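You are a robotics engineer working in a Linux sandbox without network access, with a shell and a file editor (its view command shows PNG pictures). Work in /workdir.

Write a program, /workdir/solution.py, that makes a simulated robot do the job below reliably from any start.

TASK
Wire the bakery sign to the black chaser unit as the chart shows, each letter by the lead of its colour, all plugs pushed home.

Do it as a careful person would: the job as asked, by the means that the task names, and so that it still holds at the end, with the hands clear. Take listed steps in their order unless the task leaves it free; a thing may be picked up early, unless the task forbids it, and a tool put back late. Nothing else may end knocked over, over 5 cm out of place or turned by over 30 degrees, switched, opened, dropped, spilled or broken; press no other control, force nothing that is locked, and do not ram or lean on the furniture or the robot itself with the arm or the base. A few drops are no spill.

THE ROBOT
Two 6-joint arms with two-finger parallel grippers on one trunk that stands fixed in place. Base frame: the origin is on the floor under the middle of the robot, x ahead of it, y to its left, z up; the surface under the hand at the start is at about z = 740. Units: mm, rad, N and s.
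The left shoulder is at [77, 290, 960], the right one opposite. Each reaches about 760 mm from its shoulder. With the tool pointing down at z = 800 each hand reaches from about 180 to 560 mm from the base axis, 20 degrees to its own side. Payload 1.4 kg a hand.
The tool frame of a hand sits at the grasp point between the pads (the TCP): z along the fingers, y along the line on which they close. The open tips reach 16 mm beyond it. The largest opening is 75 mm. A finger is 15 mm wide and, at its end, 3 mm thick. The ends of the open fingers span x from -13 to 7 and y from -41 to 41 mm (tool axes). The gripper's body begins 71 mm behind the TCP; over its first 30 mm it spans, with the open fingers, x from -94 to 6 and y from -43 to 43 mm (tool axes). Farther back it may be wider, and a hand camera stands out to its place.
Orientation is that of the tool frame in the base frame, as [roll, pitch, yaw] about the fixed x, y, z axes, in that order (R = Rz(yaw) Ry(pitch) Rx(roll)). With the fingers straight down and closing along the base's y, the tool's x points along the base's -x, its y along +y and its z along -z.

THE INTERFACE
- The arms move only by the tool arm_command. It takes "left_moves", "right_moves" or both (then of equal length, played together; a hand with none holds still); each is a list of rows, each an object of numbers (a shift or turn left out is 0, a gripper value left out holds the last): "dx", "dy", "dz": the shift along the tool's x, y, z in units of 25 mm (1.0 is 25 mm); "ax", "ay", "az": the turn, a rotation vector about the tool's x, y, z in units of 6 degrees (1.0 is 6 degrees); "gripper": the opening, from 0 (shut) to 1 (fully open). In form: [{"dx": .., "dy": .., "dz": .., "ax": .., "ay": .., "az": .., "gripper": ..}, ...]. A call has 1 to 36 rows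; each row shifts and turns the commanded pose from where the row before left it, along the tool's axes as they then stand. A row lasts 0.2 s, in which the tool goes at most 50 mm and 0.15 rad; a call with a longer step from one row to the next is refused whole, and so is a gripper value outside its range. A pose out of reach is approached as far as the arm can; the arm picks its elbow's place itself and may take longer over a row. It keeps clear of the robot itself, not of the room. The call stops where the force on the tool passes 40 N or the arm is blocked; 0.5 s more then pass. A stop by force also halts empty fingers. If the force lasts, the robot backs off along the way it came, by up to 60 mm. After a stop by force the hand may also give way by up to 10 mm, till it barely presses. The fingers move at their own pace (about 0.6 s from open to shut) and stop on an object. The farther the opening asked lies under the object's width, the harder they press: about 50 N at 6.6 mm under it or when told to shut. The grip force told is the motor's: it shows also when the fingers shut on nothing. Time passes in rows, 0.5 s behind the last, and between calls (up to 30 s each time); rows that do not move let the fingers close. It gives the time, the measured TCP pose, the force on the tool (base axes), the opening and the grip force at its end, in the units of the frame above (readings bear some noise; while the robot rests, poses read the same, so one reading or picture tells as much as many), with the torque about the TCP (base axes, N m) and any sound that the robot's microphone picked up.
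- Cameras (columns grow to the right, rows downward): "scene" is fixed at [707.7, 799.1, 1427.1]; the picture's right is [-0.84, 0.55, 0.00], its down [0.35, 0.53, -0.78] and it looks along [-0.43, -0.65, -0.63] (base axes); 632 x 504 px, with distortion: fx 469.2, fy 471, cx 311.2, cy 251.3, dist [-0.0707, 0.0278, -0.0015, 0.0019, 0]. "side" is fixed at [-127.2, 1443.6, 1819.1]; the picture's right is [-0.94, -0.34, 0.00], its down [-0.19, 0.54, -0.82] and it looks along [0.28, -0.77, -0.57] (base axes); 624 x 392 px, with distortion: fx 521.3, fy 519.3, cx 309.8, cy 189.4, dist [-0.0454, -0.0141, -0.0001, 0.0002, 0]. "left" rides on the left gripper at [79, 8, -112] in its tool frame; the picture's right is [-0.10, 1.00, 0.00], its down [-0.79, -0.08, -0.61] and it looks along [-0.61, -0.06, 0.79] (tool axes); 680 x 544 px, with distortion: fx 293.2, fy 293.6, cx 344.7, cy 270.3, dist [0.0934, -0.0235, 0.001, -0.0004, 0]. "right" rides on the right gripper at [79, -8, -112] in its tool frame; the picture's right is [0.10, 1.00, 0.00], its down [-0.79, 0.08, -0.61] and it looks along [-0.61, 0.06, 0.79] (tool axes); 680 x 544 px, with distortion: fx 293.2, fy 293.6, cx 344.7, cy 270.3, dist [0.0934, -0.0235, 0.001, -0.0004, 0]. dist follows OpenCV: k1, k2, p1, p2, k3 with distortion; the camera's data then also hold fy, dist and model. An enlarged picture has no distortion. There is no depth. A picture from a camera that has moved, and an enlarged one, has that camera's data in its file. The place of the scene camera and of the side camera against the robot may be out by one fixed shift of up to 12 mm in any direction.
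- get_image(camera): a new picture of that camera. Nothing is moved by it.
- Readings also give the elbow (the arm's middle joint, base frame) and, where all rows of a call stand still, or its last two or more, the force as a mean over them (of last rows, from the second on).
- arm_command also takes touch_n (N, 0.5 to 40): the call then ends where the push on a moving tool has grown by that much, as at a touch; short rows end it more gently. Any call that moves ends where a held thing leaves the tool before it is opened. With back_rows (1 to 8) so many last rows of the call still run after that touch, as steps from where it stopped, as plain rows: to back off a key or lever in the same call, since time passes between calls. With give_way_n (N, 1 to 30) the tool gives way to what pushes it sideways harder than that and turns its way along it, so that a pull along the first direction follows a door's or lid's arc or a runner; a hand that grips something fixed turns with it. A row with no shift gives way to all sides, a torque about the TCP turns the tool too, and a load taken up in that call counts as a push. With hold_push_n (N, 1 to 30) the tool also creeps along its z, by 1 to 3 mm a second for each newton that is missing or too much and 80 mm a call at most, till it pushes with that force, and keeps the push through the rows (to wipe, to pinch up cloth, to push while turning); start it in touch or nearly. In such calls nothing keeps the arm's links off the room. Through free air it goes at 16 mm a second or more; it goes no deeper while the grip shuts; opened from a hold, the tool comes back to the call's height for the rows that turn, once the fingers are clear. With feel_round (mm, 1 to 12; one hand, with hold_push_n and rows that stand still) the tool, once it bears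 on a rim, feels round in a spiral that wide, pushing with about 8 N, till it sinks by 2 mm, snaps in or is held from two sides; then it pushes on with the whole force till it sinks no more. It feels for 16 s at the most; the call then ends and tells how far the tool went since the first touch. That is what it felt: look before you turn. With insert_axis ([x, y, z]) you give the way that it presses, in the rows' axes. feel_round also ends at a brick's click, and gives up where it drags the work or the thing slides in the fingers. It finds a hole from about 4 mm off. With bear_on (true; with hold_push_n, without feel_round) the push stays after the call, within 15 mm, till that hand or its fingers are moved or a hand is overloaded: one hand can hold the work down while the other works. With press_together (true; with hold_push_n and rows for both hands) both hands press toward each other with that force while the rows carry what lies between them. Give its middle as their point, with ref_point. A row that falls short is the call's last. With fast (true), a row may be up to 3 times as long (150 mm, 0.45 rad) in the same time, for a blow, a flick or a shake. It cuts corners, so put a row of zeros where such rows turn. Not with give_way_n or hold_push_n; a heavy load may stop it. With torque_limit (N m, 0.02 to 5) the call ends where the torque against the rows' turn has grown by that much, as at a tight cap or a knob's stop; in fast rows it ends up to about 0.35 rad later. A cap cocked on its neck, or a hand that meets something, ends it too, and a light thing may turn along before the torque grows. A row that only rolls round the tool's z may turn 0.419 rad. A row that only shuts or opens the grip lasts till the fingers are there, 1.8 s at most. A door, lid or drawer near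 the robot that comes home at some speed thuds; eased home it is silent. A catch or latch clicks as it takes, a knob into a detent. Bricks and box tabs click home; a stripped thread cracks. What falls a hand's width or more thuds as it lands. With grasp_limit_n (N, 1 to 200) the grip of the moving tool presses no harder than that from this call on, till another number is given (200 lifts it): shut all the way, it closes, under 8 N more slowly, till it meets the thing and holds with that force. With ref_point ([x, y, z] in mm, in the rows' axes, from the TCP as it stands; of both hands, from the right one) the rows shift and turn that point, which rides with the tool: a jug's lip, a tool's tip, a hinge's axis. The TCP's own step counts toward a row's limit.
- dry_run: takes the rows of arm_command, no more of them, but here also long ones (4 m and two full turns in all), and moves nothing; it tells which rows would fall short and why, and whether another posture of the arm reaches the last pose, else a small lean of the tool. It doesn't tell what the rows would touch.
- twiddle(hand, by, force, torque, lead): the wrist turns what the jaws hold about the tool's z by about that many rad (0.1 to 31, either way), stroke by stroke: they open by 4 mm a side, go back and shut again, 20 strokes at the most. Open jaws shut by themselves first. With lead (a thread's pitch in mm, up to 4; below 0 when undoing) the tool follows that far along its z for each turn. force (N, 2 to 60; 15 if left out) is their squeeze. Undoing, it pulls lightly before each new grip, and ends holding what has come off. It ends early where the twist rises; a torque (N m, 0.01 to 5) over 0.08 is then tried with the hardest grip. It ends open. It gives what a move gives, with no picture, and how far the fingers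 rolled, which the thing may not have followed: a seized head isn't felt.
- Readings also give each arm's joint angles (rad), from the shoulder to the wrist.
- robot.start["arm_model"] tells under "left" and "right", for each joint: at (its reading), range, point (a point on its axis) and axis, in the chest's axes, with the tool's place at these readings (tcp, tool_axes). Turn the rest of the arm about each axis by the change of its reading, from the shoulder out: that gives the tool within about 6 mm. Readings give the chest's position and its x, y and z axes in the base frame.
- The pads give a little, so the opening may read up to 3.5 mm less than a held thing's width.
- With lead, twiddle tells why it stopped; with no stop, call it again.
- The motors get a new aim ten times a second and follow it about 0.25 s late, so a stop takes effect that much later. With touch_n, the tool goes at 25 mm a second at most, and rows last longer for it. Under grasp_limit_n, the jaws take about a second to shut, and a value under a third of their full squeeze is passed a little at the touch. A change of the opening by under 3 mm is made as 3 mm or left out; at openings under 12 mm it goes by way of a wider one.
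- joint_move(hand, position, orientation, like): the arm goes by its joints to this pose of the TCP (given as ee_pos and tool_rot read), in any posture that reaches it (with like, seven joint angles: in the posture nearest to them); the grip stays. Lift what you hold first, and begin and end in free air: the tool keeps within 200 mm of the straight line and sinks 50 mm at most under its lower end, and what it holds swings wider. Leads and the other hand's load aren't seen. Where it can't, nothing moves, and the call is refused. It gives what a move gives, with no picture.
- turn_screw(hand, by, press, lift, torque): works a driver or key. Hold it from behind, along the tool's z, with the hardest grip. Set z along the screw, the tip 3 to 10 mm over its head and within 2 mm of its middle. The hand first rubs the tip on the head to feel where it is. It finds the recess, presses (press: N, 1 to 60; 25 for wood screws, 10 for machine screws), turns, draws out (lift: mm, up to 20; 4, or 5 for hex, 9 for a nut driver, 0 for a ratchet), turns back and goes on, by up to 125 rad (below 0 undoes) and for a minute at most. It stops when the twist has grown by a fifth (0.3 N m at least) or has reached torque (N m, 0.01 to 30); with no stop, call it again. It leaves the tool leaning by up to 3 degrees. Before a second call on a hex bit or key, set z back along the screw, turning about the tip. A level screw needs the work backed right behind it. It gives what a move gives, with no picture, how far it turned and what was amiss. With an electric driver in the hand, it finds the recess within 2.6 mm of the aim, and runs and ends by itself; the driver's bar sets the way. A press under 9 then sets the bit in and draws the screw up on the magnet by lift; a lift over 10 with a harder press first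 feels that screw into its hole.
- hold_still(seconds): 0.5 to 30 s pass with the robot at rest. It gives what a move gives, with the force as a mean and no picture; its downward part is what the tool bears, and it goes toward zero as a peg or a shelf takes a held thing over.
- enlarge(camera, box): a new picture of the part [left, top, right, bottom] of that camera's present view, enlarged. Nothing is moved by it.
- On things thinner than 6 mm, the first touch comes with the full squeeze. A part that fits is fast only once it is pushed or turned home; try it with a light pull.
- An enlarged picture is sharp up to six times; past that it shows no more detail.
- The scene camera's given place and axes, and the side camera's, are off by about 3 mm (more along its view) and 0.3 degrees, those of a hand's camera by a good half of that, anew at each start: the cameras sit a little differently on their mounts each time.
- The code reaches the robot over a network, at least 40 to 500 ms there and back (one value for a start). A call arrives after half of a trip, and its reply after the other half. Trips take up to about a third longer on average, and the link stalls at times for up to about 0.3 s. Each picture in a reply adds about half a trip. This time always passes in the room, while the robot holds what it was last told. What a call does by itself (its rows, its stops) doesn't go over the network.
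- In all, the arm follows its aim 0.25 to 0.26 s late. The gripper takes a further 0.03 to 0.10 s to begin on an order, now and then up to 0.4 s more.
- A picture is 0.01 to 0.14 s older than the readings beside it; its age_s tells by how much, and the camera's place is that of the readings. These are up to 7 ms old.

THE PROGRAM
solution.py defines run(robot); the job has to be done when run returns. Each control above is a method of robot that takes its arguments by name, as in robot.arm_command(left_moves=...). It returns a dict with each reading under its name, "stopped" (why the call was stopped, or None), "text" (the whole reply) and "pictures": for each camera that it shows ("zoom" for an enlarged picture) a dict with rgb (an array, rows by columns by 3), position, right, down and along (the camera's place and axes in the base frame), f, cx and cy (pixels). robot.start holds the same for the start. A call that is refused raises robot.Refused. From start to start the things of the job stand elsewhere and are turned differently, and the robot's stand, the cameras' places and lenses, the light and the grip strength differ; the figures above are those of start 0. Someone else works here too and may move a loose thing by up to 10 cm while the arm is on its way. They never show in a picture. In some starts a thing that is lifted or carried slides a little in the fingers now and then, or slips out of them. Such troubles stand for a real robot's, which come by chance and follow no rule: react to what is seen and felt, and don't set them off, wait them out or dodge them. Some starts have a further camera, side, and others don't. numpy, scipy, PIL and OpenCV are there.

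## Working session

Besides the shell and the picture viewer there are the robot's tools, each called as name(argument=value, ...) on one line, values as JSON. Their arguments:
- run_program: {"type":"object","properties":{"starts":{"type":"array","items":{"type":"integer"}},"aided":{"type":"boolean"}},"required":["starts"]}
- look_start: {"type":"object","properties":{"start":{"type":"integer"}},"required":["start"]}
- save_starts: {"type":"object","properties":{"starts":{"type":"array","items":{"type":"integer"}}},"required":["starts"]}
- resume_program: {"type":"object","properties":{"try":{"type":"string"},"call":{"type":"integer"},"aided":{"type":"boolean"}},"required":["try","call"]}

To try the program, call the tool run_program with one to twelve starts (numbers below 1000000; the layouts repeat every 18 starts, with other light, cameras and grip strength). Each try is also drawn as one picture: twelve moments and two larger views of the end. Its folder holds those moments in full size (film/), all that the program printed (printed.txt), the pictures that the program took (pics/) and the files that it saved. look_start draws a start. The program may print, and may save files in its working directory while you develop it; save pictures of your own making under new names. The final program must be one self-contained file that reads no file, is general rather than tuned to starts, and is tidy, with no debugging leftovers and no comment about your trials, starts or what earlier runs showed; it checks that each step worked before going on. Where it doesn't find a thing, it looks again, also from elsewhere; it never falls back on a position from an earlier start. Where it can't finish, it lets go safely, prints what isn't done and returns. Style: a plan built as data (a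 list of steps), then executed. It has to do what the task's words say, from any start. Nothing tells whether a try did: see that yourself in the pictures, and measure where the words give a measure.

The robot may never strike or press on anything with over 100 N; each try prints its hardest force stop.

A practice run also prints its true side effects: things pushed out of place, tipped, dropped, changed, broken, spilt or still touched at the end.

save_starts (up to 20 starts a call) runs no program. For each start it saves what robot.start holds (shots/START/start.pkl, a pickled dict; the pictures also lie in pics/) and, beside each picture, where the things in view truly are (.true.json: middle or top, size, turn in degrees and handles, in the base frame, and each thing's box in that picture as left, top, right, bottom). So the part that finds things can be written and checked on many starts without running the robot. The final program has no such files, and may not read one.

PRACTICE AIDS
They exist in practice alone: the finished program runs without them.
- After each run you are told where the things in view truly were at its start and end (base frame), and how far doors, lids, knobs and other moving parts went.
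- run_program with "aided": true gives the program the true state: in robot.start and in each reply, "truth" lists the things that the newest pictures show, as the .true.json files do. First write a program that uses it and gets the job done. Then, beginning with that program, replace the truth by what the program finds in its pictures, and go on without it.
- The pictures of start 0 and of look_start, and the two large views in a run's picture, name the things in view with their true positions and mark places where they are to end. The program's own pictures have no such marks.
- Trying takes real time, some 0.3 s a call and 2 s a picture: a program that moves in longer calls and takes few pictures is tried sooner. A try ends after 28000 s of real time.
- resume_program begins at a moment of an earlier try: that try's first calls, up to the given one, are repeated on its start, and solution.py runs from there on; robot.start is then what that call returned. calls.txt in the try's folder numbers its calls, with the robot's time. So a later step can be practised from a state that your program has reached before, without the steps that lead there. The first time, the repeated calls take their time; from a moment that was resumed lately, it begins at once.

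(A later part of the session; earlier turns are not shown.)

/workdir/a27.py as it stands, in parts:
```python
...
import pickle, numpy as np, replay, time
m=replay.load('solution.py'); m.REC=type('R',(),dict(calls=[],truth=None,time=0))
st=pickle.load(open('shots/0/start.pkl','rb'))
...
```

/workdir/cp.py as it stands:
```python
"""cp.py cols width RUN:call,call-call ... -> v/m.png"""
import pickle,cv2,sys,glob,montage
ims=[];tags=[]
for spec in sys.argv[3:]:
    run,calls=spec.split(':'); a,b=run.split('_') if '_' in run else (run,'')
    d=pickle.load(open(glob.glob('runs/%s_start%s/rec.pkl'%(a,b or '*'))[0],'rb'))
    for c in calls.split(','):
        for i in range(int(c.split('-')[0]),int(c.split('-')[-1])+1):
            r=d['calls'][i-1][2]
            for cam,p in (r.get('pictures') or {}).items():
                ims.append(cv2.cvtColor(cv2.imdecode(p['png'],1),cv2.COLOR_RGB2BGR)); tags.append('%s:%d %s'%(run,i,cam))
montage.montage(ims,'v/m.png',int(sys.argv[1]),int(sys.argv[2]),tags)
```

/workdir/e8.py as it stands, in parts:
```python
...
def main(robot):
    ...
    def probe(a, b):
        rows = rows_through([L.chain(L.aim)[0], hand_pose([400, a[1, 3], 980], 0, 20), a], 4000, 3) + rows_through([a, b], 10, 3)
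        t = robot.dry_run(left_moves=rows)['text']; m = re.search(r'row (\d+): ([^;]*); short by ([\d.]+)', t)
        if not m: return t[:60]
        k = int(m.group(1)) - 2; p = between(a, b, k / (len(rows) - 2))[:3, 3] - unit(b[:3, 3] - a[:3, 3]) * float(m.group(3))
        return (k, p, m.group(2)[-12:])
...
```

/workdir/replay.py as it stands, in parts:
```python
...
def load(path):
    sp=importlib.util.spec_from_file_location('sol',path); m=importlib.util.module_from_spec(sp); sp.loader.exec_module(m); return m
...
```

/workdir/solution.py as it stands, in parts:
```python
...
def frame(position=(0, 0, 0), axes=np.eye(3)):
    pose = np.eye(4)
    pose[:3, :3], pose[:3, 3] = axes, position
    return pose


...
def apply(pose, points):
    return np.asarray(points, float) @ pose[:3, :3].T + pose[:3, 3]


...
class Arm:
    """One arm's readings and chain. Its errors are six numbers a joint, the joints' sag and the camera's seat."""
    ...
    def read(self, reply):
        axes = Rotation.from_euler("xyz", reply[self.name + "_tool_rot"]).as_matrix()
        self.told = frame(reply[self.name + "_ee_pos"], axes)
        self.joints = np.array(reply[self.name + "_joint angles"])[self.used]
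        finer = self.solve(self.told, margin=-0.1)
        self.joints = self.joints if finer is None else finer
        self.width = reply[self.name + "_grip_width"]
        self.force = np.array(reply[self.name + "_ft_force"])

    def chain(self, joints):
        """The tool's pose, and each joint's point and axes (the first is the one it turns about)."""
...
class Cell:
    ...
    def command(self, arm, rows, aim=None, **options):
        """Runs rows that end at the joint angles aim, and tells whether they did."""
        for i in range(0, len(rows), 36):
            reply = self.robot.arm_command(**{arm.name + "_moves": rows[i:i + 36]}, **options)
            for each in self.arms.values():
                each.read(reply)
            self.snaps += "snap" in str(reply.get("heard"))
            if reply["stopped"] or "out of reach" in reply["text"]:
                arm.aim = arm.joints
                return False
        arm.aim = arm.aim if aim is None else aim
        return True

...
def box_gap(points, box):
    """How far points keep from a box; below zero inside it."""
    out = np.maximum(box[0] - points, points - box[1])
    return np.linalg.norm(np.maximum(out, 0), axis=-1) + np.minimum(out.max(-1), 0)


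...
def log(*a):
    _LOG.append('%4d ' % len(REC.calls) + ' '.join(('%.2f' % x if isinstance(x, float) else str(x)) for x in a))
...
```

```bash
cd /workdir; awk '/===== plug the blue lead into output/{n++} n>=1&&n<=2' runs/036_start17/log.txt | awk '/=====/{p=/blue lead into output/} p' | cut -c1-250 | head -70
```

```text
 155 ===== plug the blue lead into output 4 t=276
 157 survey left blue [('1.00', 'rig [-64.6 284.5 -29.6] h 180'), ('0.93', 'rig [237.7 279.5 -29.6] h -3')] [array([-53., 281., -30.]), array([253., 274., -30.])]
 157 take left Take(way=-1, tilt=-10, roll=0, back=10.5, opening=30, skew=0)
 159 close look 1.00 q 0.88 rig [-64.3 284.1 -29.3] h 179 moved [ 0.3 -0.5  0.4]
 164 shut 12.50 off [ 0.2 -1.2  1.4]
 170 in hand 0.74 c [ 5.9  1.3 13. ] g 80.0 tip [28.5  1.5 17.1] guess c [ 5.   0.  14.2] g 80.0
 175 pivoted [ 49.2 111.3   3. ] 12.80
 178 in hand 0.83 c [-5.7  0.7 21.6] g 22.3 tip [ 3.1  0.7 42.8] guess c [-2.3  1.3 20.3] g 24.0
 178 landing [  65.  -198.5  -29.6] 25
 180 DROP c top
 181    [heard: thud]
 183 TROUBLE the plug has left the fingers
 184 FAILED a pose is out of the left arm's reach
 635 ===== plug the blue lead into output 4 t=1186
 638 survey left blue [] [array([  14., -162.,  -26.]), array([ 113., -305.,  -30.])]
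 640 survey left blue [('0.57', 'rig [159.2 547.7 -29.6] h -138')] [array([  14., -162.,  -26.]), array([ 113., -305.,  -30.])]
 641 close look 0.59 q 0.44 rig [160.9 547.  -29.6] h -126 moved [ 1.7 -0.7  0. ]
 643 survey left blue [] [array([  14., -162.,  -26.]), array([ 113., -305.,  -30.])]
 645 survey left blue [] [array([  14., -162.,  -26.]), array([ 113., -305.,  -30.])]
 647 survey left blue [('0.91', 'rig [   2.7 -160.2  -29.6] h -45'), ('0.45', 'rig [  77.4 -302.9  -29.6] h -12')] [array([  14., -163.,  -26.]), array([ 113., -306.,  -30.])]
 648 close look 0.57 q 0.24 rig [  69.6 -295.5  -29.6] h 6 moved [-7.7  7.5 -0. ]
 651 survey right blue [('0.99', 'rig [ 100.  -300.8  -29.6] h -0')] [array([  14., -163.,  -26.]), array([ 113., -306.,  -30.])]
 651 shift right Take(way=-1, tilt=30, roll=0, back=5, opening=26, skew=0) to rig [ -80.  -240.   -29.6] h -115 (0, -18, 18)
 653 close look 1.00 q 0.94 rig [   2.1 -157.9  -25.4] h -44 moved [-0.6  2.3  4.2]
 658 shut 12.80 off [3.4 2.6 3.3]
 667 survey left blue [] [array([ -95., -211.,  -30.]), array([  66., -315.,  -30.])]
 669 survey left blue [('0.56', 'rig [158.4 548.  -29.6] h -138')] [array([ -95., -211.,  -30.]), array([  66., -315.,  -30.])]
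 670 close look 0.59 q 0.33 rig [144.4 555.4 -29.6] h -105 moved [-14.    7.4   0. ]
 672 survey left blue [] [array([ -95., -211.,  -30.]), array([  66., -315.,  -30.])]
 674 survey left blue [] [array([ -95., -211.,  -30.]), array([  66., -315.,  -30.])]
 676 survey left blue [('1.00', 'rig [-107.3 -208.1  -29.6] h -3'), ('0.90', 'rig [  54.  -311.4  -29.6] h 21')] [array([ -95., -211.,  -30.]), array([  66., -315.,  -30.])]
 676 shift right Take(way=1, tilt=-15, roll=0, back=5, opening=26, skew=0) to rig [ -80.  -160.   -29.6] h 117 (0, -18, 18)
 679 close look 1.00 q 0.93 rig [-105.2 -204.4  -29.4] h -4 moved [2.1 3.6 0.3]
 684 shut 12.80 off [-0.1  0.3  1.6]
 687    [right hand out of reach, approached as far as the arm can: row 25 (row 25: the arm would meet the robot's body; short by 8.0 mm and 0.0 rad)]
 688    [right hand out of reach, approached as far as the arm can: row 2 (row 2: the arm would meet the robot's body; short by 4.0 mm and 0.0 rad)]
 693 survey left blue [] [array([ -60., -160.,  -30.]), array([ 129., -344.,  -30.])]
 695 survey left blue [('0.56', 'rig [158.4 548.1 -29.6] h -138')] [array([ -60., -160.,  -30.]), array([ 129., -344.,  -30.])]
 696 close look 0.59 q 0.32 rig [144.5 555.4 -29.6] h -104 moved [-13.9   7.3   0. ]
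 698 survey left blue [] [array([ -60., -160.,  -30.]), array([ 129., -344.,  -30.])]
 700 survey left blue [] [array([ -60., -160.,  -30.]), array([ 129., -344.,  -30.])]
 702 survey left blue [('0.97', 'rig [ -72.2 -157.2  -29.6] h 48')] [array([ -60., -160.,  -30.]), array([ 129., -344.,  -30.])]
 702 take left Take(way=-1, tilt=-10, roll=0, back=10.5, opening=30, skew=0)
 703    [left hand out of reach, approached as far as the arm can: row 24 (row 24: the arm would meet the robot's body; short by 28.0 mm and 0.0 rad)]
 704 close look 1.00 q 0.85 rig [ -74.8 -157.9  -29.6] h 48 moved [-2.5 -0.7  0. ]
 705    [left hand out of reach, approached as far as the arm can: row 2 (row 2: the arm would meet the robot's body; short by 8.0 mm and 0.0 rad)]
 706    [left hand out of reach, approached as far as the arm can: row 1 (row 1: the arm would meet the robot's body; short by 6.0 mm and 0.0 rad)]
 707    [left hand out of reach, approached as far as the arm can: row 1 (row 1: the arm would meet the robot's body; short by 9.0 mm and 0.0 rad)]
 708    [left hand out of reach, approached as far as the arm can: row 1 (row 1: the arm would meet the robot's body; short by 9.0 mm and 0.0 rad)]
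 709 shut 0.00 off [ 5.5 -0.6 72.7]
 711    [left hand out of reach, approached as far as the arm can: row 1 (row 1: the arm would meet the robot's body; short by 8.0 mm and 0.017 rad)]
 712    [left hand out of reach, approached as far as the arm can: row 1 (row 1: the arm would meet the robot's body; short by 5.0 mm and 0.0 rad)]
 713    [left hand out of reach, approached as far as the arm can: row 1 (row 1: the arm would meet the robot's body; short by 9.0 mm and 0.0 rad)]
 714    [left hand out of reach, approached as far as the arm can: row 1 (row 1: the arm would meet the robot's body; short by 9.0 mm and 0.0 rad)]
 715 shut 0.00 off [ 5.3 -0.6 74.5]
 716 TROUBLE the fingers did not close on the plug
 718 survey left blue [] [array([ -60., -160.,  -30.]), array([ 129., -344.,  -30.])]
 720 survey left blue [('0.58', 'rig [161.  549.7 -29.6] h -126')] [array([ -60., -160.,  -30.]), array([ 129., -344.,  -30.])]
 721 close look 0.59 q 0.37 rig [144.6 557.6 -29.6] h -110 moved [-16.4   7.9   0. ]
 723 survey left blue [] [array([ -60., -160.,  -30.]), array([ 129., -344.,  -30.])]
 725 survey left blue [] [array([ -60., -160.,  -30.]), array([ 129., -344.,  -30.])]
 727 survey left blue [('0.96', 'rig [ -72.  -156.9  -29.6] h 48')] [array([ -60., -160.,  -30.]), array([ 129., -344.,  -30.])]
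 727 take left Take(way=-1, tilt=-10, roll=0, back=10.5, opening=30, skew=0)
 728    [left hand out of reach, approached as far as the arm can: row 24 (row 24: the arm would meet the robot's body; short by 26.0 mm and 0.0 rad)]
 729 close look 1.00 q 0.89 rig [ -73.8 -157.1  -29.6] h 48 moved [-1.8 -0.2  0.1]
 730    [left hand out of reach, approached as far as the arm can: row 2 (row 2: the arm would meet the robot's body; short by 10.0 mm and 0.0 rad)]
 731    [left hand out of reach, approached as far as the arm can: row 1 (row 1: the arm would meet the robot's body; short by 6.0 mm and 0.0 rad)]
 732    [left hand out of reach, approached as far as the arm can: row 1 (row 1: the arm would meet the robot's body; short by 10.0 mm and 0.0 rad)]
 733    [left hand out of reach, approached as far as the arm can: row 1 (row 1: the arm would meet the robot's body; short by 10.0 mm and 0.0 rad)]
 734 shut 0.00 off [ 4.8  0.4 72.4]
```

```bash
cd /workdir; awk '/=====/{p=/orange lead into letter/} p' runs/036_start16/log.txt | cut -c1-150 | head -90; grep -h standing runs/036_start1[367]/log.txt | awk '$8<0.6 || $10>2 || $11!="[0."' | cut -c1-80
```

```text
 616 ===== plug the orange lead into letter Y t=1035
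 618 survey right orange [('0.92', 'rig [ 103.4 -153.   -29.6] h 126'), ('0.46', 'rig [110.5 -76.9 -29.6] h -48')] []
 618 take right Take(way=1, tilt=22, roll=0, back=4.6, opening=30, skew=0)
 620 close look 0.85 q 0.79 rig [ 103.2 -150.3  -29.6] h 127 moved [-0.2  2.7  0.1]
 625 shut 12.60 off [-1.3  0.2 -1.2]
 628 in hand 0.52 c [-7.7 -1.6 14.9] g -68.4 tip [-29.   -1.6  23.4] guess c [-7.  0. 14.] g -68.3
 630 insert right sign spin 0
 636 face: last -17.2 light -17.6 pressed -10.8 [15.6 -5.7] [-10.8  23.2  -4.9] [-19.8   1.    0.5]
 640 in hand 0.52 c [-9.5 -0.3 18.1] g -72.3 tip [-31.4  -0.2  25.1] guess c [-7.  0. 14.] g -68.3
 642 insert right sign spin 0
 648    [stopped: stopped in row 5 (right hand): the arm was blocked; the commanded pose is now the measured one]
 648 face: last -14.3 light -14.2 pressed -25.1 [14.8 -6.5] [-25.1  27.5 -12.7] [-1.4  1.5  0.1]
 651 in hand 0.41 c [-8.  -0.6 16.6] g -72.4 tip [-29.9  -0.6  23.6] guess c [-7.  0. 14.] g -68.3
 653 insert right sign spin 0
 659 face: last -6.5 light -6.6 pressed -0.2 [11.6 -3.8] [-0.2 18.9 -2.8] [-20.7   5.   -0.7]
 663 peck [0. 1.] landed [ 3.4 -1.2] gain 4.0 [-0.9 12.3  5.6]
 664    [stopped: stopped in row 5 (right hand): the force on the tool passed its limit at 40 N (the readings are from after the stop); the commanded 
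 664    shove 13: depth -10.4 [-16.9  16.1   2.2] 12.00
 665    [stopped: stopped in row 13 (right hand): the force on the tool passed its limit at 40 N (the readings are from after the stop); the commanded
 665    shove 16: depth -13.0 [-19.6  24.5   6.7] 12.00
 668 peck [0. 1.] landed [1.  5.2] gain 6.1 [ 1.2  3.9 11.4]
 669    [stopped: stopped in row 6 (right hand): the force on the tool passed its limit at 40 N (the readings are from after the stop); the commanded 
 669    shove 13: depth -8.7 [-15.3   7.4   6.4] 12.00
 670    [stopped: stopped in row 14 (right hand): the force on the tool passed its limit at 40 N (the readings are from after the stop); the commanded
 670    shove 16: depth -8.1 [-14.6  14.8  11.6] 12.00
 673 peck [0. 1.] landed [-2.2  1.1] gain 8.3 [3.5 3.8 4.7]
 674    shove 13: depth 6.9 [0.3 3.6 5.1] 12.00
 675    [stopped: stopped in row 10 (right hand): the force on the tool passed its limit at 40 N (the readings are from after the stop); the commanded
 675    shove 16: depth -11.5 [-18.1   6.1   1. ] 12.00
 678    [stopped: stopped in row 6 (right hand): the arm was blocked; the commanded pose is now the measured one]
 678 peck [0.2 1. ] landed [-1.1  1.5] gain -10.3 [-15.2   7.7  -0.4]
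 681    [stopped: stopped in row 7 (right hand): the arm was blocked; the commanded pose is now the measured one]
 681 peck [0.5 0.5] landed [-3.1  6.1] gain -1.8 [-16.5   4.5   9.3]
 684 peck [0.5 0.5] landed [-3.1  1.8] gain 15.9 [-0.   0.2  8.1]
 685    shove 13: depth 12.5 [-4.8 -2.3  7.1] 12.00
 689 TROUBLE the plug does not go in
 695 survey right orange [('0.70', 'rig [ 144.9 -216.1  -29.6] h 9'), ('0.64', 'rig [ 158.1 -184.6  -29.6] h 51'), ('0.47', 'rig [ 72.2 -90.6 -29.6] h
 696 close look 0.88 q 0.95 rig [ 143.7 -215.5  -28.4] h 10 moved [-1.2  0.6  1.2]
 696 take right Take(way=1, tilt=22, roll=0, back=4.6, opening=30, skew=0)
 698 close look 0.98 q 1.00 rig [ 142.  -215.   -28.6] h 10 moved [-1.7  0.4 -0.2]
 703 shut 0.00 off [10.3  2.5  8. ]
 709 shut 0.40 off [ 7.8 10.3  9.5]
 710 TROUBLE the fingers did not close on the plug
 712 survey right orange [('0.77', 'rig [ 101.  -216.4  -29.6] h -21'), ('0.54', 'rig [ 118.6 -216.   -29.6] h 12'), ('0.50', 'rig [ 118.6 -178.9  -29
 713 close look 0.92 q 0.93 rig [  99.4 -216.9  -29.6] h -15 moved [-1.6 -0.5  0. ]
 713 shift right Take(way=1, tilt=15, roll=0, back=5, opening=26, skew=0) to rig [ 107.5 -286.2  -29.6] h -15 (0, -18, 18)
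 715 close look 0.90 q 0.87 rig [  98.6 -216.2  -29.2] h -15 moved [-0.8  0.7  0.3]
 720 shut 3.60 off [-0.8 -5.3 -2.4]
 726 shut 3.60 off [-0.2 -0.3  0.9]
 727 TROUBLE the fingers did not close on the plug
 729 survey right orange [('0.82', 'rig [ 137.2 -203.1  -29.6] h -9'), ('0.60', 'rig [ 160.  -179.   -29.6] h -72'), ('0.48', 'rig [ 50.7 -76.  -29.6]
 730 close look 0.95 q 0.80 rig [ 137.1 -203.6  -29.6] h -7 moved [-0.1 -0.5  0.1]
 730 take right Take(way=1, tilt=22, roll=0, back=4.6, opening=30, skew=0)
 732 close look 0.91 q 0.65 rig [ 124.  -202.5  -29.3] h 5 moved [-13.1   1.2   0.3]
 736 shut 14.90 off [0.1 0.5 0.3]
 742 shut 14.30 off [-1.3 -1.3 -0.8]
 743 TROUBLE the fingers did not close on the plug
 743 FAILED it did not come off in several goes
 910 ===== plug the orange lead into letter Y t=1515
 912 survey right orange [('1.00', 'rig [   8.3 -171.1  -29.6] h -75')] []
 912 take right Take(way=1, tilt=18, roll=0, back=4.6, opening=30, skew=0)
 914 close look 0.98 q 1.00 rig [   7.6 -172.6  -27.9] h -75 moved [-0.7 -1.5  1.7]
 919 shut 12.60 off [6.3 0.6 2.5]
 922 in hand 0.93 c [-7.5  0.3 15.8] g -71.5 tip [-29.3   0.4  23.1] guess c [-6.8  0.  15.2] g -71.8
 924 insert right sign spin 0
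 929 face: last 0.1 light 0.7 pressed 2.4 [6.6 1.2] [2.4 5.9 2.5] [-2.8  2.5  0.6]
 932 peck [ 0.  -0.2] landed [-1.2  0.4] gain 2.7 [ 5.1 -0.7  0.8]
 933    shove 13: depth 5.1 [ 5.8 -0.4  0.3] 12.00
 934    [heard: snap]
 934    shove 16: depth 9.6 [10.3  0.2  0.6] 12.00
 112 standing sign yellow 0 marks 11 0.01 out 1.5 [0. 0.]
 115 standing sign yellow -60 marks 11 0.01 out 1.5 [0. 0.]
 118 standing sign yellow 60 marks 9 0.00 out 3.0 [0. 0.]
 228 standing chaser blue 0 marks 14 0.25 out -1.5 [0. 0.]
 231 standing chaser blue -60 marks 15 0.29 out -3.0 [ 1.5 -1.5]
 234 standing chaser blue 60 marks 13 0.34 out 1.0 [0. 0.]
 309 standing chaser white 0 marks 13 0.76 out 5.5 [0. 0.]
 312 standing chaser white -60 marks 13 0.71 out 4.0 [0.  1.5]
 315 standing chaser white 60 marks 11 0.79 out 4.5 [0. 0.]
 446 standing sign red 0 marks 4 1.00 out 5.5 [0. 0.]
 449 standing sign red -60 marks 3 1.00 out 4.0 [0. 0.]
 452 standing sign red 60 marks 3 0.98 out 4.5 [0. 0.]
 564 standing sign green 0 marks 3 0.00 out 12.0 [0. 0.]
 567 standing sign green -60 marks 3 0.00 out 12.0 [0. 0.]
 570 standing sign green 60 marks 2 0.00 out 12.0 [0. 0.]
 726 standing chaser blue 0 marks 6 0.29 out -0.0 [-1.5 -1.5]
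 729 standing chaser blue -60 marks 6 0.43 out 0.5 [0. 0.]
 732 standing chaser blue 60 marks 6 0.32 out 4.5 [0. 0.]
 745 standing sign red 0 marks 0 0.94 out -1.0 [-1.5  0. ]
 753 standing sign white 0 marks 0 0.65 out 1.0 [1.5 0. ]
 122 standing sign yellow 0 marks 10 0.24 out 10.5 [0. 0.]
 125 standing sign yellow -60 marks 10 0.30 out 9.5 [ 0.  -1.5]
 128 standing sign yellow 60 marks 8 0.24 out 9.5 [0. 0.]
 145 standing sign yellow 0 marks 11 0.02 out 3.0 [0. 0.]
 148 standing sign yellow -60 marks 11 0.01 out 2.5 [0. 0.]
 151 standing sign yellow 60 marks 9 0.01 out 2.0 [0. 0.]
 264 standing sign blue 0 marks 4 0.00 out 12.0 [0. 0.]
 268 standing sign blue -60 marks 7 0.00 out 12.0 [0. 0.]
 272 standing sign blue 60 marks 7 0.00 out 12.0 [0. 0.]
 493 standing sign green 0 marks 5 0.00 out 12.0 [0. 0.]
 496 standing sign green -60 marks 5 0.00 out 12.0 [0. 0.]
 499 standing sign green 60 marks 3 0.00 out 12.0 [0. 0.]
 567 standing chaser orange 0 marks 7 0.00 out 12.0 [0. 0.]
 570 standing chaser orange -60 marks 7 0.00 out 12.0 [0. 0.]
 573 standing chaser orange 60 marks 7 0.02 out -3.0 [0. 0.]
 759 standing chaser orange 0 marks 9 1.00 out 4.0 [0. 0.]
 762 standing chaser orange -60 marks 9 1.00 out 4.0 [0. 0.]
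 765 standing chaser orange 60 marks 9 1.00 out 4.0 [0. 0.]
 777 standing sign blue 0 marks 2 0.93 out -1.5 [1.5 0. ]
 954 standing chaser orange 0 marks 6 1.00 out 2.5 [0. 0.]
 965 standing sign blue 0 marks 0 0.93 out -0.5 [1.5 0. ]
 969 standing sign white 0 marks 0 0.83 out 1.5 [1.5 0. ]
 113 standing sign yellow 0 marks 11 0.07 out 1.5 [0. 0.]
 116 standing sign yellow -60 marks 11 0.01 out 1.5 [0. 0.]
 119 standing sign yellow 60 marks 9 0.16 out 1.5 [0. 0.]
 323 standing sign red 0 marks 7 0.00 out 12.0 [0. 0.]
 326 standing sign red -60 marks 7 0.00 out 12.0 [0. 0.]
 329 standing sign red 60 marks 6 0.00 out 12.0 [0. 0.]
 509 standing chaser green 0 marks 11 0.56 out 9.0 [-1.5  0. ]
 512 standing chaser green -60 marks 11 0.22 out 8.0 [0. 0.]
 515 standing chaser green 60 marks 9 0.43 out 10.0 [0. 0.]
 524 standing chaser green 0 marks 11 0.51 out 9.0 [-1.5  0. ]
 527 standing chaser green -60 marks 11 0.22 out 8.5 [0. 0.]
 530 standing chaser green 60 marks 9 0.45 out 9.0 [0. 0.]
 616 standing chaser yellow 0 marks 9 0.94 out -1.0 [-1.5  0. ]
 866 standing chaser green 0 marks 9 0.58 out 9.0 [-1.5  0. ]
 869 standing chaser green -60 marks 9 0.22 out 8.0 [0. 0.]
 872 standing chaser green 60 marks 7 0.45 out 9.0 [0. 0.]
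 882 standing chaser green 0 marks 9 0.56 out 9.0 [-1.5  0. ]
 885 standing chaser green -60 marks 9 0.21 out 8.5 [0. 0.]
 888 standing chaser green 60 marks 7 0.44 out 9.0 [0. 0.]
 899 standing chaser green 0 marks 9 0.58 out 9.0 [-1.5  0. ]
 902 standing chaser green -60 marks 9 0.21 out 8.0 [0. 0.]
 905 standing chaser green 60 marks 7 0.45 out 9.0 [0. 0.]
 914 standing chaser green 0 marks 9 0.54 out 9.0 [-1.5  0. ]
 917 standing chaser green -60 marks 9 0.22 out 8.5 [0. 0.]
 920 standing chaser green 60 marks 7 0.45 out 9.0 [0. 0.]
 929 standing chaser red 0 marks 9 0.93 out -2.0 [-1.5  0. ]
 931 standing chaser yellow 0 marks 9 0.94 out -1.0 [-1.5  0. ]
 948 standing sign white 0 marks 2 0.76 out 3.0 [0. 0.]
 951 standing sign white -60 marks 3 0.83 out 3.0 [0. 0.]
 954 standing sign white 60 marks 2 0.66 out 3.0 [1.5 0. ]
1038 standing sign white 0 marks 3 0.78 out 2.5 [0. 0.]
1042 standing chaser green 0 marks 9 0.56 out 9.5 [-1.5  0. ]
1045 standing chaser green -60 marks 9 0.22 out 8.5 [0. 0.]
1048 standing chaser green 60 marks 7 0.45 out 9.0 [0. 0.]
1058 standing chaser green 0 marks 9 0.56 out 9.0 [-1.5  0. ]
1061 standing chaser green -60 marks 9 0.23 out 8.0 [0. 0.]
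1064 standing chaser green 60 marks 7 0.45 out 9.0 [0. 0.]
1074 standing chaser green 0 marks 9 0.57 out 9.0 [-1.5  0. ]
1077 standing chaser green -60 marks 9 0.21 out 8.5 [0. 0.]
1080 standing chaser green 60 marks 7 0.45 out 9.0 [0. 0.]
1091 standing chaser green 0 marks 9 0.56 out 9.0 [-1.5  0. ]
1094 standing chaser green -60 marks 9 0.25 out 8.0 [0. 0.]
1097 standing chaser green 60 marks 7 0.45 out 9.0 [0. 0.]
1107 standing chaser red 0 marks 9 0.93 out -1.5 [-1.5  0. ]
1109 standing chaser yellow 0 marks 9 0.94 out -1.0 [-1.5  0. ]
1128 standing sign orange 0 marks 3 0.94 out 0.5 [1.5 0. ]
```

```bash
cd /workdir; awk '/===== plug the blue lead into output/{n++} n==2' runs/036_start17/log.txt | awk '/=====/{p=/blue lead into output/} p' | grep -v "out of reach\|survey left blue \[\]\|0.5[0-9]" | cut -c1-220 | sed -n 22,50p; python3 cp.py 3 500 036_16:618,620,630,640,642,954
```

```text
 741 TROUBLE the fingers did not close on the plug
 746 close look 0.60 q 0.37 rig [145.  555.9 -29.6] h -105 moved [-15.6   6.8   0. ]
 752 survey left blue [('0.97', 'rig [ -72.5 -157.   -29.6] h 48')] [array([ -60., -160.,  -30.]), array([ 129., -344.,  -30.])]
 752 shift left Take(way=-1, tilt=15, roll=0, back=5, opening=26, skew=0) to rig [   0.  -200.   -29.6] h 118 (0, -18, 18)
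 754 close look 1.00 q 1.00 rig [ -74.7 -158.1  -29.2] h 48 moved [-2.2 -1.1  0.4]
 759 shut 12.50 off [-0.7  1.6  1.8]
 770 close look 0.60 q 0.28 rig [159.3 546.1 -29.6] h -139 moved [-0.8 -2.7  0. ]
 776 survey left blue [('0.91', 'rig [  -3.8 -191.7  -29.6] h 72')] [array([   8., -194.,  -30.]), array([ 199., -373.,  -30.])]
 776 take right Take(way=-1, tilt=-30, roll=0, back=10.5, opening=30, skew=12)
 779 close look 1.00 q 0.95 rig [  -0.3 -189.1  -29.7] h 72 moved [ 3.5  2.6 -0.1]
 783 shut 12.50 off [ 1.4  0.5 -0.2]
 789 in hand 0.75 c [ 6.7  0.1 16.9] g 60.1 tip [26.7  0.1 28.4] guess c [ 1.9  0.  16.6] g 60.0
 794 pivoted [  54.3 -113.8   -1.1] 12.80
 797 in hand 0.73 c [-1.3  0.4 20.1] g 25.2 tip [ 8.5  0.6 40.9] guess c [-0.2  0.1 22.3] g 24.0
 797 landing [ -73.5 -222.   -29.6] 25
 801 in hand 0.77 c [-3.2  2.  21.6] g 42.7 tip [12.4  1.8 38.5] guess c [-1.3  0.4 20.1] g 25.2
 801 TROUBLE the right arm has no way to the socket
 804    [heard: thud, thud]
 820 survey right blue [] [array([-233., -153., -624.]), array([ -23., -188., -764.])]
 822 survey right blue [] [array([-233., -153., -624.]), array([ -23., -188., -764.])]
 825 TROUBLE no loose plug of this colour is to be seen
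 830 close look 0.60 q 0.30 rig [159.  546.6 -29.6] h -140 moved [-0.2 -1.   0. ]
 839 survey right blue [] [array([-233., -153., -624.]), array([ -24., -188., -764.])]
 841 survey right blue [] [array([-234., -153., -624.]), array([ -24., -188., -764.])]
 844 TROUBLE no loose plug of this colour is to be seen
 858 survey right blue [] [array([-234., -153., -624.]), array([ -24., -188., -764.])]
 860 survey right blue [] [array([-234., -153., -624.]), array([ -24., -188., -764.])]
 863 TROUBLE no loose plug of this colour is to be seen
 863 FAILED it did not come off in several goes
```

View /workdir/v/m.png

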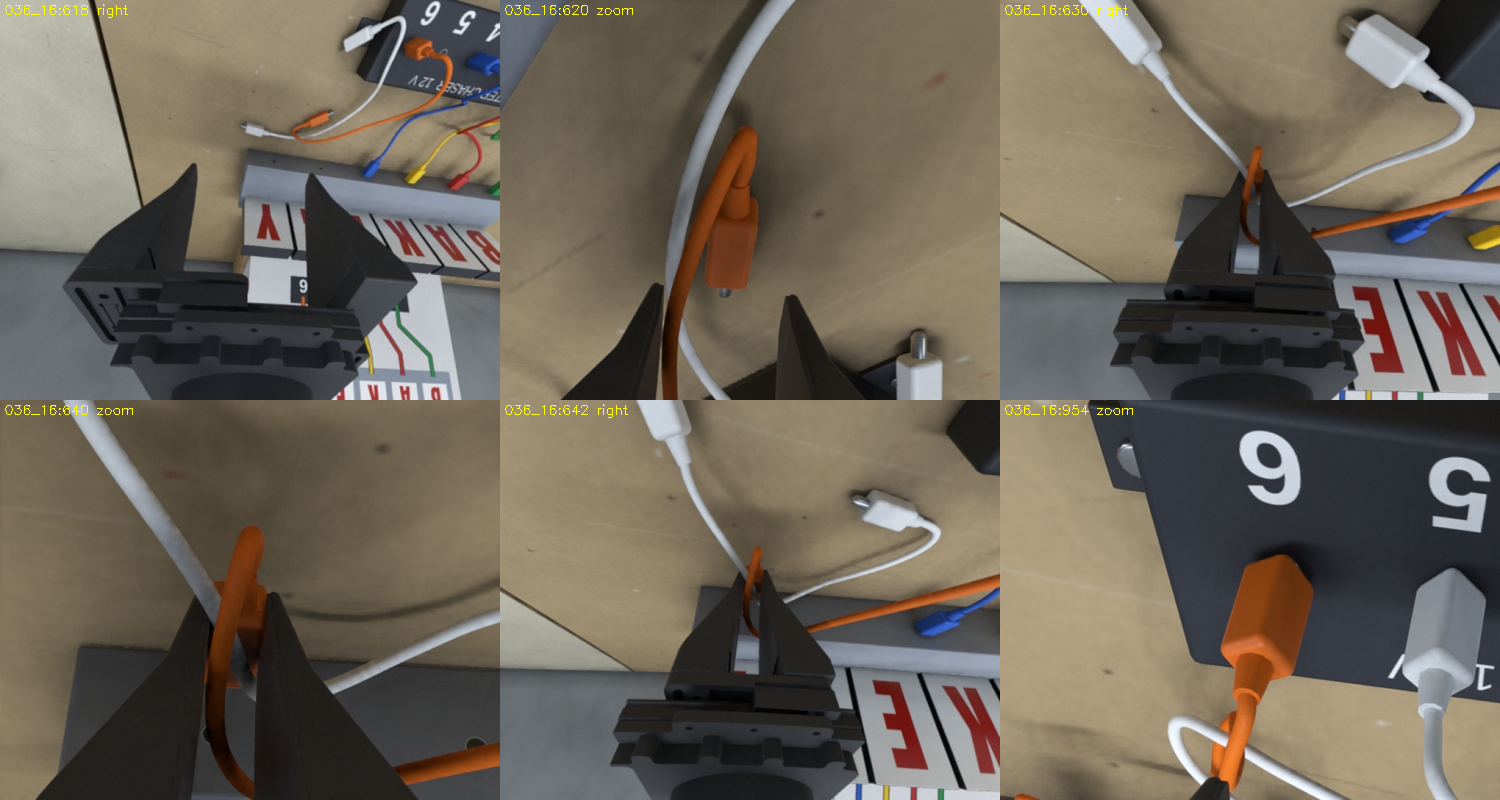

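```bash
cd /workdir; grep -l "meet the robot" runs/03[3456]_*/log.txt; grep -h "out of reach" runs/03[3456]_*/log.txt | sed 's/.*(row [0-9]*: //; s/;.*//' | sort | uniq -c; cat > a33.py <<'E'
import pickle,replay,numpy as np,glob,re
m=replay.load('solution.py')
for f in sorted(glob.glob('runs/03[3456]_*/log.txt')):
    calls=[int(l.split()[0]) for l in open(f) if 'meet the robot' in l]
    if not calls: continue
    d=pickle.load(open(f.replace('log.txt','rec.pkl'),'rb')); arms={n:m.Arm(n,d['start']) for n in m.SIDE}
    for c in calls[:8]:
        n,k,r=d['calls'][c-1]; a=arms['left' if 'left_moves' in k else 'right']; a.read(r); t=a.told
        _,pts,_=a.chain(a.joints)
        print(f[5:16],c,a.name,t[:3,3],'lens %.0f finger %.0f palm %.0f'%(m.box_gap(m.apply(t,m.LENS),m.CHEST_PLATE),m.box_gap(m.apply(t,m.FINGER),m.CHEST_PLATE).min(),m.box_gap(m.apply(t,m.PALM),m.CHEST_PLATE).min()),'elbow',pts[2],'wrist',pts[3],pts[4],np.round(a.joints,2))
E
python3 a33.py
```

```text
runs/033_start14/log.txt
runs/033_start6/log.txt
runs/033_start9/log.txt
runs/036_start17/log.txt
runs/036_start19/log.txt
      2 the arm would meet the other arm
     90 the arm would meet the robot's body
033_start14 759 left [191.5 220.9 805.8] lens 58 finger 37 palm 26 elbow [  45.1  305.6 1221.5] wrist [ 215.4  238.3 1048. ] [259.  221.2 978.4] [ 0.4 -0.1  2.7  0.5  1.3 -0.4]
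033_start14 760 left [209.9 219.4 811. ] lens 60 finger 53 palm 35 elbow [  42.4  306.7 1221.1] wrist [ 218.4  236.6 1054.4] [265.7 217.9 987.8] [ 0.4 -0.1  2.7  0.5  1.4 -0.4]
033_start14 762 left [159.3 199.9 885.2] lens 145 finger 25 palm 99 elbow [  37.6  315.5 1219.7] wrist [ 226.5  181.6 1119.5] [ 250.7  164.5 1041. ] [ 0.6 -0.2  2.4  1.1  1.3 -0.7]
033_start14 764 left [164.8 196.5 875.5] lens 135 finger 17 palm 91 elbow [  40.5  313.4 1220.3] wrist [ 226.3  181.8 1111.6] [ 252.3  163.5 1034. ] [ 0.6 -0.2  2.4  1.   1.3 -0.7]
033_start14 765 left [164.8 196.5 875.3] lens 135 finger 17 palm 91 elbow [  40.6  313.3 1220.3] wrist [ 226.3  181.8 1111.4] [ 252.3  163.5 1033.8] [ 0.6 -0.2  2.4  1.   1.3 -0.7]
033_start14 766 left [164.7 196.5 875.3] lens 134 finger 17 palm 91 elbow [  40.6  313.4 1220.3] wrist [ 226.2  181.8 1111.4] [ 252.2  163.5 1033.8] [ 0.6 -0.2  2.4  1.   1.3 -0.7]
033_start14 767 left [164.7 196.5 875.2] lens 134 finger 17 palm 91 elbow [  40.6  313.4 1220.3] wrist [ 226.2  181.8 1111.3] [ 252.2  163.5 1033.7] [ 0.6 -0.2  2.4  1.   1.3 -0.7]
033_start14 770 left [164.7 196.4 874.4] lens 134 finger 16 palm 90 elbow [  41.4  312.7 1220.5] wrist [ 226.8  181.8 1110.4] [ 252.7  163.5 1032.7] [ 0.6 -0.2  2.4  1.   1.3 -0.7]
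033_start6/ 449 left [207.3 312.6 808.8] lens 97 finger 51 palm 38 elbow [ 103.5  290.6 1222.7] wrist [ 269.9  254.9 1036.5] [297.  249.2 957.4] [ 0.2  0.1  2.5  0.7  1.7 -0.5]
033_start9/ 1304 right [ 185.4 -186.1  788.8] lens 67 finger 31 palm 9 elbow [ 111.3 -255.2 1219.7] wrist [ 232.7 -149.1 1025.7] [ 258.6 -126.6  949.1] [0.7 0.2 2.5 0.5 1.6 0.1]
033_start9/ 1305 right [ 185.3 -186.2  788.8] lens 67 finger 31 palm 9 elbow [ 111.6 -255.  1219.6] wrist [ 233.  -148.9 1025.5] [ 258.8 -126.5  948.9] [0.7 0.2 2.5 0.5 1.6 0.1]
033_start9/ 1307 right [ 188.6 -186.8  792.7] lens 70 finger 34 palm 12 elbow [ 107.2 -258.4 1220.6] wrist [ 231.4 -148.8 1030.3] [ 257.9 -125.6  954.1] [0.7 0.2 2.5 0.5 1.6 0.1]
036_start17 687 right [245.6 -67.  811.6] lens 156 finger 52 palm 14 elbow [ 125.6 -170.2 1192.2] wrist [ 216.3    8.9 1039.6] [230.1  36.1 961.4] [ 1.1  0.5  2.   0.8  1.7 -0.9]
036_start17 688 right [245.1 -67.9 811. ] lens 156 finger 51 palm 13 elbow [ 125.5 -170.5 1192.4] wrist [ 216.     8.1 1038.9] [229.8  35.3 960.8] [ 1.1  0.5  2.   0.8  1.7 -0.9]
036_start17 703 left [243.9 -77.2 839.5] lens 180 finger 48 palm 40 elbow [ 124.2  102.8 1146.1] wrist [ 199.1 -126.6 1072.6] [ 210.5 -161.6  997.2] [ 1.3  0.8  1.3  1.1  1.7 -1. ]
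036_start17 705 left [243.6 -76.1 831.6] lens 175 finger 42 palm 32 elbow [ 124.9  100.6 1143.7] wrist [ 199.3 -127.1 1064.5] [ 210.5 -161.5  988.8] [ 1.3  0.8  1.3  1.1  1.7 -1. ]
036_start17 706 left [243.6 -76.1 831.5] lens 175 finger 42 palm 32 elbow [ 124.9  100.6 1143.7] wrist [ 199.3 -127.1 1064.4] [ 210.5 -161.5  988.7] [ 1.3  0.8  1.3  1.1  1.7 -1. ]
036_start17 707 left [243.5 -76.  831.4] lens 175 finger 42 palm 32 elbow [ 124.9  100.6 1143.8] wrist [ 199.2 -127.  1064.3] [ 210.4 -161.5  988.6] [ 1.3  0.8  1.3  1.1  1.7 -1. ]
036_start17 708 left [243.5 -76.  831.4] lens 175 finger 42 palm 32 elbow [ 124.9  100.6 1143.8] wrist [ 199.2 -127.  1064.3] [ 210.4 -161.5  988.6] [ 1.3  0.8  1.3  1.1  1.7 -1. ]
036_start17 711 left [243.7 -75.1 827.8] lens 173 finger 39 palm 28 elbow [ 125.    99.8 1142.9] wrist [ 199.  -126.8 1060.3] [ 210.1 -161.1  984.6] [ 1.3  0.8  1.3  1.   1.7 -1. ]
036_start19 689 left [ 271.8 -124.   757.3] lens 200 finger 24 palm 16 elbow [ 138.3   86.1 1122.9] wrist [ 212.7 -117.1  993.3] [ 228.  -159.   922.3] [ 1.2  0.9  1.4  0.7  1.6 -1.8]
036_start19 692 left [ 271.  -122.8  757.2] lens 200 finger 23 palm 15 elbow [ 138.    85.9 1122.8] wrist [ 212.  -117.4  993.2] [ 227.2 -158.9  921.9] [ 1.2  0.9  1.4  0.7  1.6 -1.8]
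036_start19 730 left [ 229.2 -144.7  809.9] lens 116 finger 71 palm 47 elbow [ 135.9  121.7 1158.8] wrist [ 224.4  -86.5 1047.4] [ 249.5 -145.3  993.1] [ 1.2  0.7  1.6  0.5  1.3 -0.6]
```

```bash
cd /workdir; cat > a34.py <<'E'
import pickle,replay,numpy as np,glob,re
from scipy.spatial.transform import Rotation
m=replay.load('solution.py')
for f in sorted(glob.glob('runs/03[456]_*/log.txt')):
    d=pickle.load(open(f.replace('log.txt','rec.pkl'),'rb')); e=[];p=[]
    for i,(n,k,r) in enumerate(d['calls']):
        if n=='arm_command':
            a='left' if 'left_moves' in k else 'right'
            t=m.frame(r[a+'_ee_pos'],Rotation.from_euler('xyz',r[a+'_tool_rot']).as_matrix())
            e.append((round(np.hypot(*r[a+'_elbow'][:2])),i+1,'reach' in r['text'])); p.append((round(m.box_gap(m.apply(t,m.PALM),m.CHEST_PLATE).min()),i+1,'reach' in r['text']))
    print(f[5:16],sorted(e)[:2],min(x for x in e if not x[2]),sorted(p)[:2],min(x for x in p if not x[2]))
E
python3 a34.py; sed -n '/orange lead into letter/,$p' runs/036_start19/log.txt | grep -v standing | cut -c1-170 | head -0; grep -n "other arm" runs/03*/log.txt | cut -c1-200
```

```text
034_start11 [(182, 390, False), (183, 389, False)] (182, 390, False) [(31, 472, False), (32, 473, False)] (31, 472, False)
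034_start14 [(193, 24, False), (203, 77, False)] (193, 24, False) [(42, 51, False), (43, 50, False)] (42, 51, False)
034_start15 [(211, 7, False), (212, 223, False)] (211, 7, False) [(34, 193, False), (34, 194, False)] (34, 193, False)
034_start3/ [(177, 400, False), (221, 405, False)] (177, 400, False) [(35, 443, False), (35, 444, False)] (35, 443, False)
034_start4/ [(220, 24, False), (228, 74, False)] (220, 24, False) [(76, 196, False), (76, 197, False)] (76, 196, False)
034_start9/ [(186, 225, False), (186, 226, False)] (186, 225, False) [(31, 59, False), (31, 60, False)] (31, 59, False)
035_start1/ [(192, 407, False), (199, 408, False)] (192, 407, False) [(33, 196, False), (33, 197, False)] (33, 196, False)
035_start10 [(174, 363, False), (215, 370, False)] (174, 363, False) [(26, 393, False), (27, 391, False)] (26, 393, False)
035_start2/ [(223, 24, False), (225, 532, False)] (223, 24, False) [(63, 367, False), (64, 366, False)] (63, 367, False)
035_start4/ [(200, 437, False), (205, 436, False)] (200, 437, False) [(24, 417, False), (24, 418, False)] (24, 417, False)
035_start5/ [(204, 404, False), (220, 411, False)] (204, 404, False) [(45, 455, False), (45, 456, False)] (45, 455, False)
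035_start8/ [(216, 357, False), (222, 364, False)] (216, 357, False) [(31, 126, False), (31, 127, False)] (31, 126, False)
036_start13 [(214, 512, False), (222, 24, False)] (214, 512, False) [(59, 496, False), (60, 497, False)] (59, 496, False)
036_start16 [(200, 571, False), (200, 763, False)] (200, 571, False) [(61, 425, False), (62, 426, False)] (61, 425, False)
036_start17 [(160, 709, False), (160, 710, False)] (160, 709, False) [(10, 662, False), (11, 661, False)] (10, 662, False)
036_start19 [(163, 687, False), (163, 688, False)] (163, 687, False) [(15, 690, False), (15, 691, False)] (15, 690, False)
runs/033_start6/log.txt:142: 412    [right hand out of reach, approached as far as the arm can: row 23 (row 23: the arm would meet the other arm; short by 6.0 mm and 0.017 rad)]
runs/033_start6/log.txt:143: 413    [right hand out of reach, approached as far as the arm can: row 1 (row 1: the arm would meet the other arm; short by 7.0 mm and 0.017 rad)]
```

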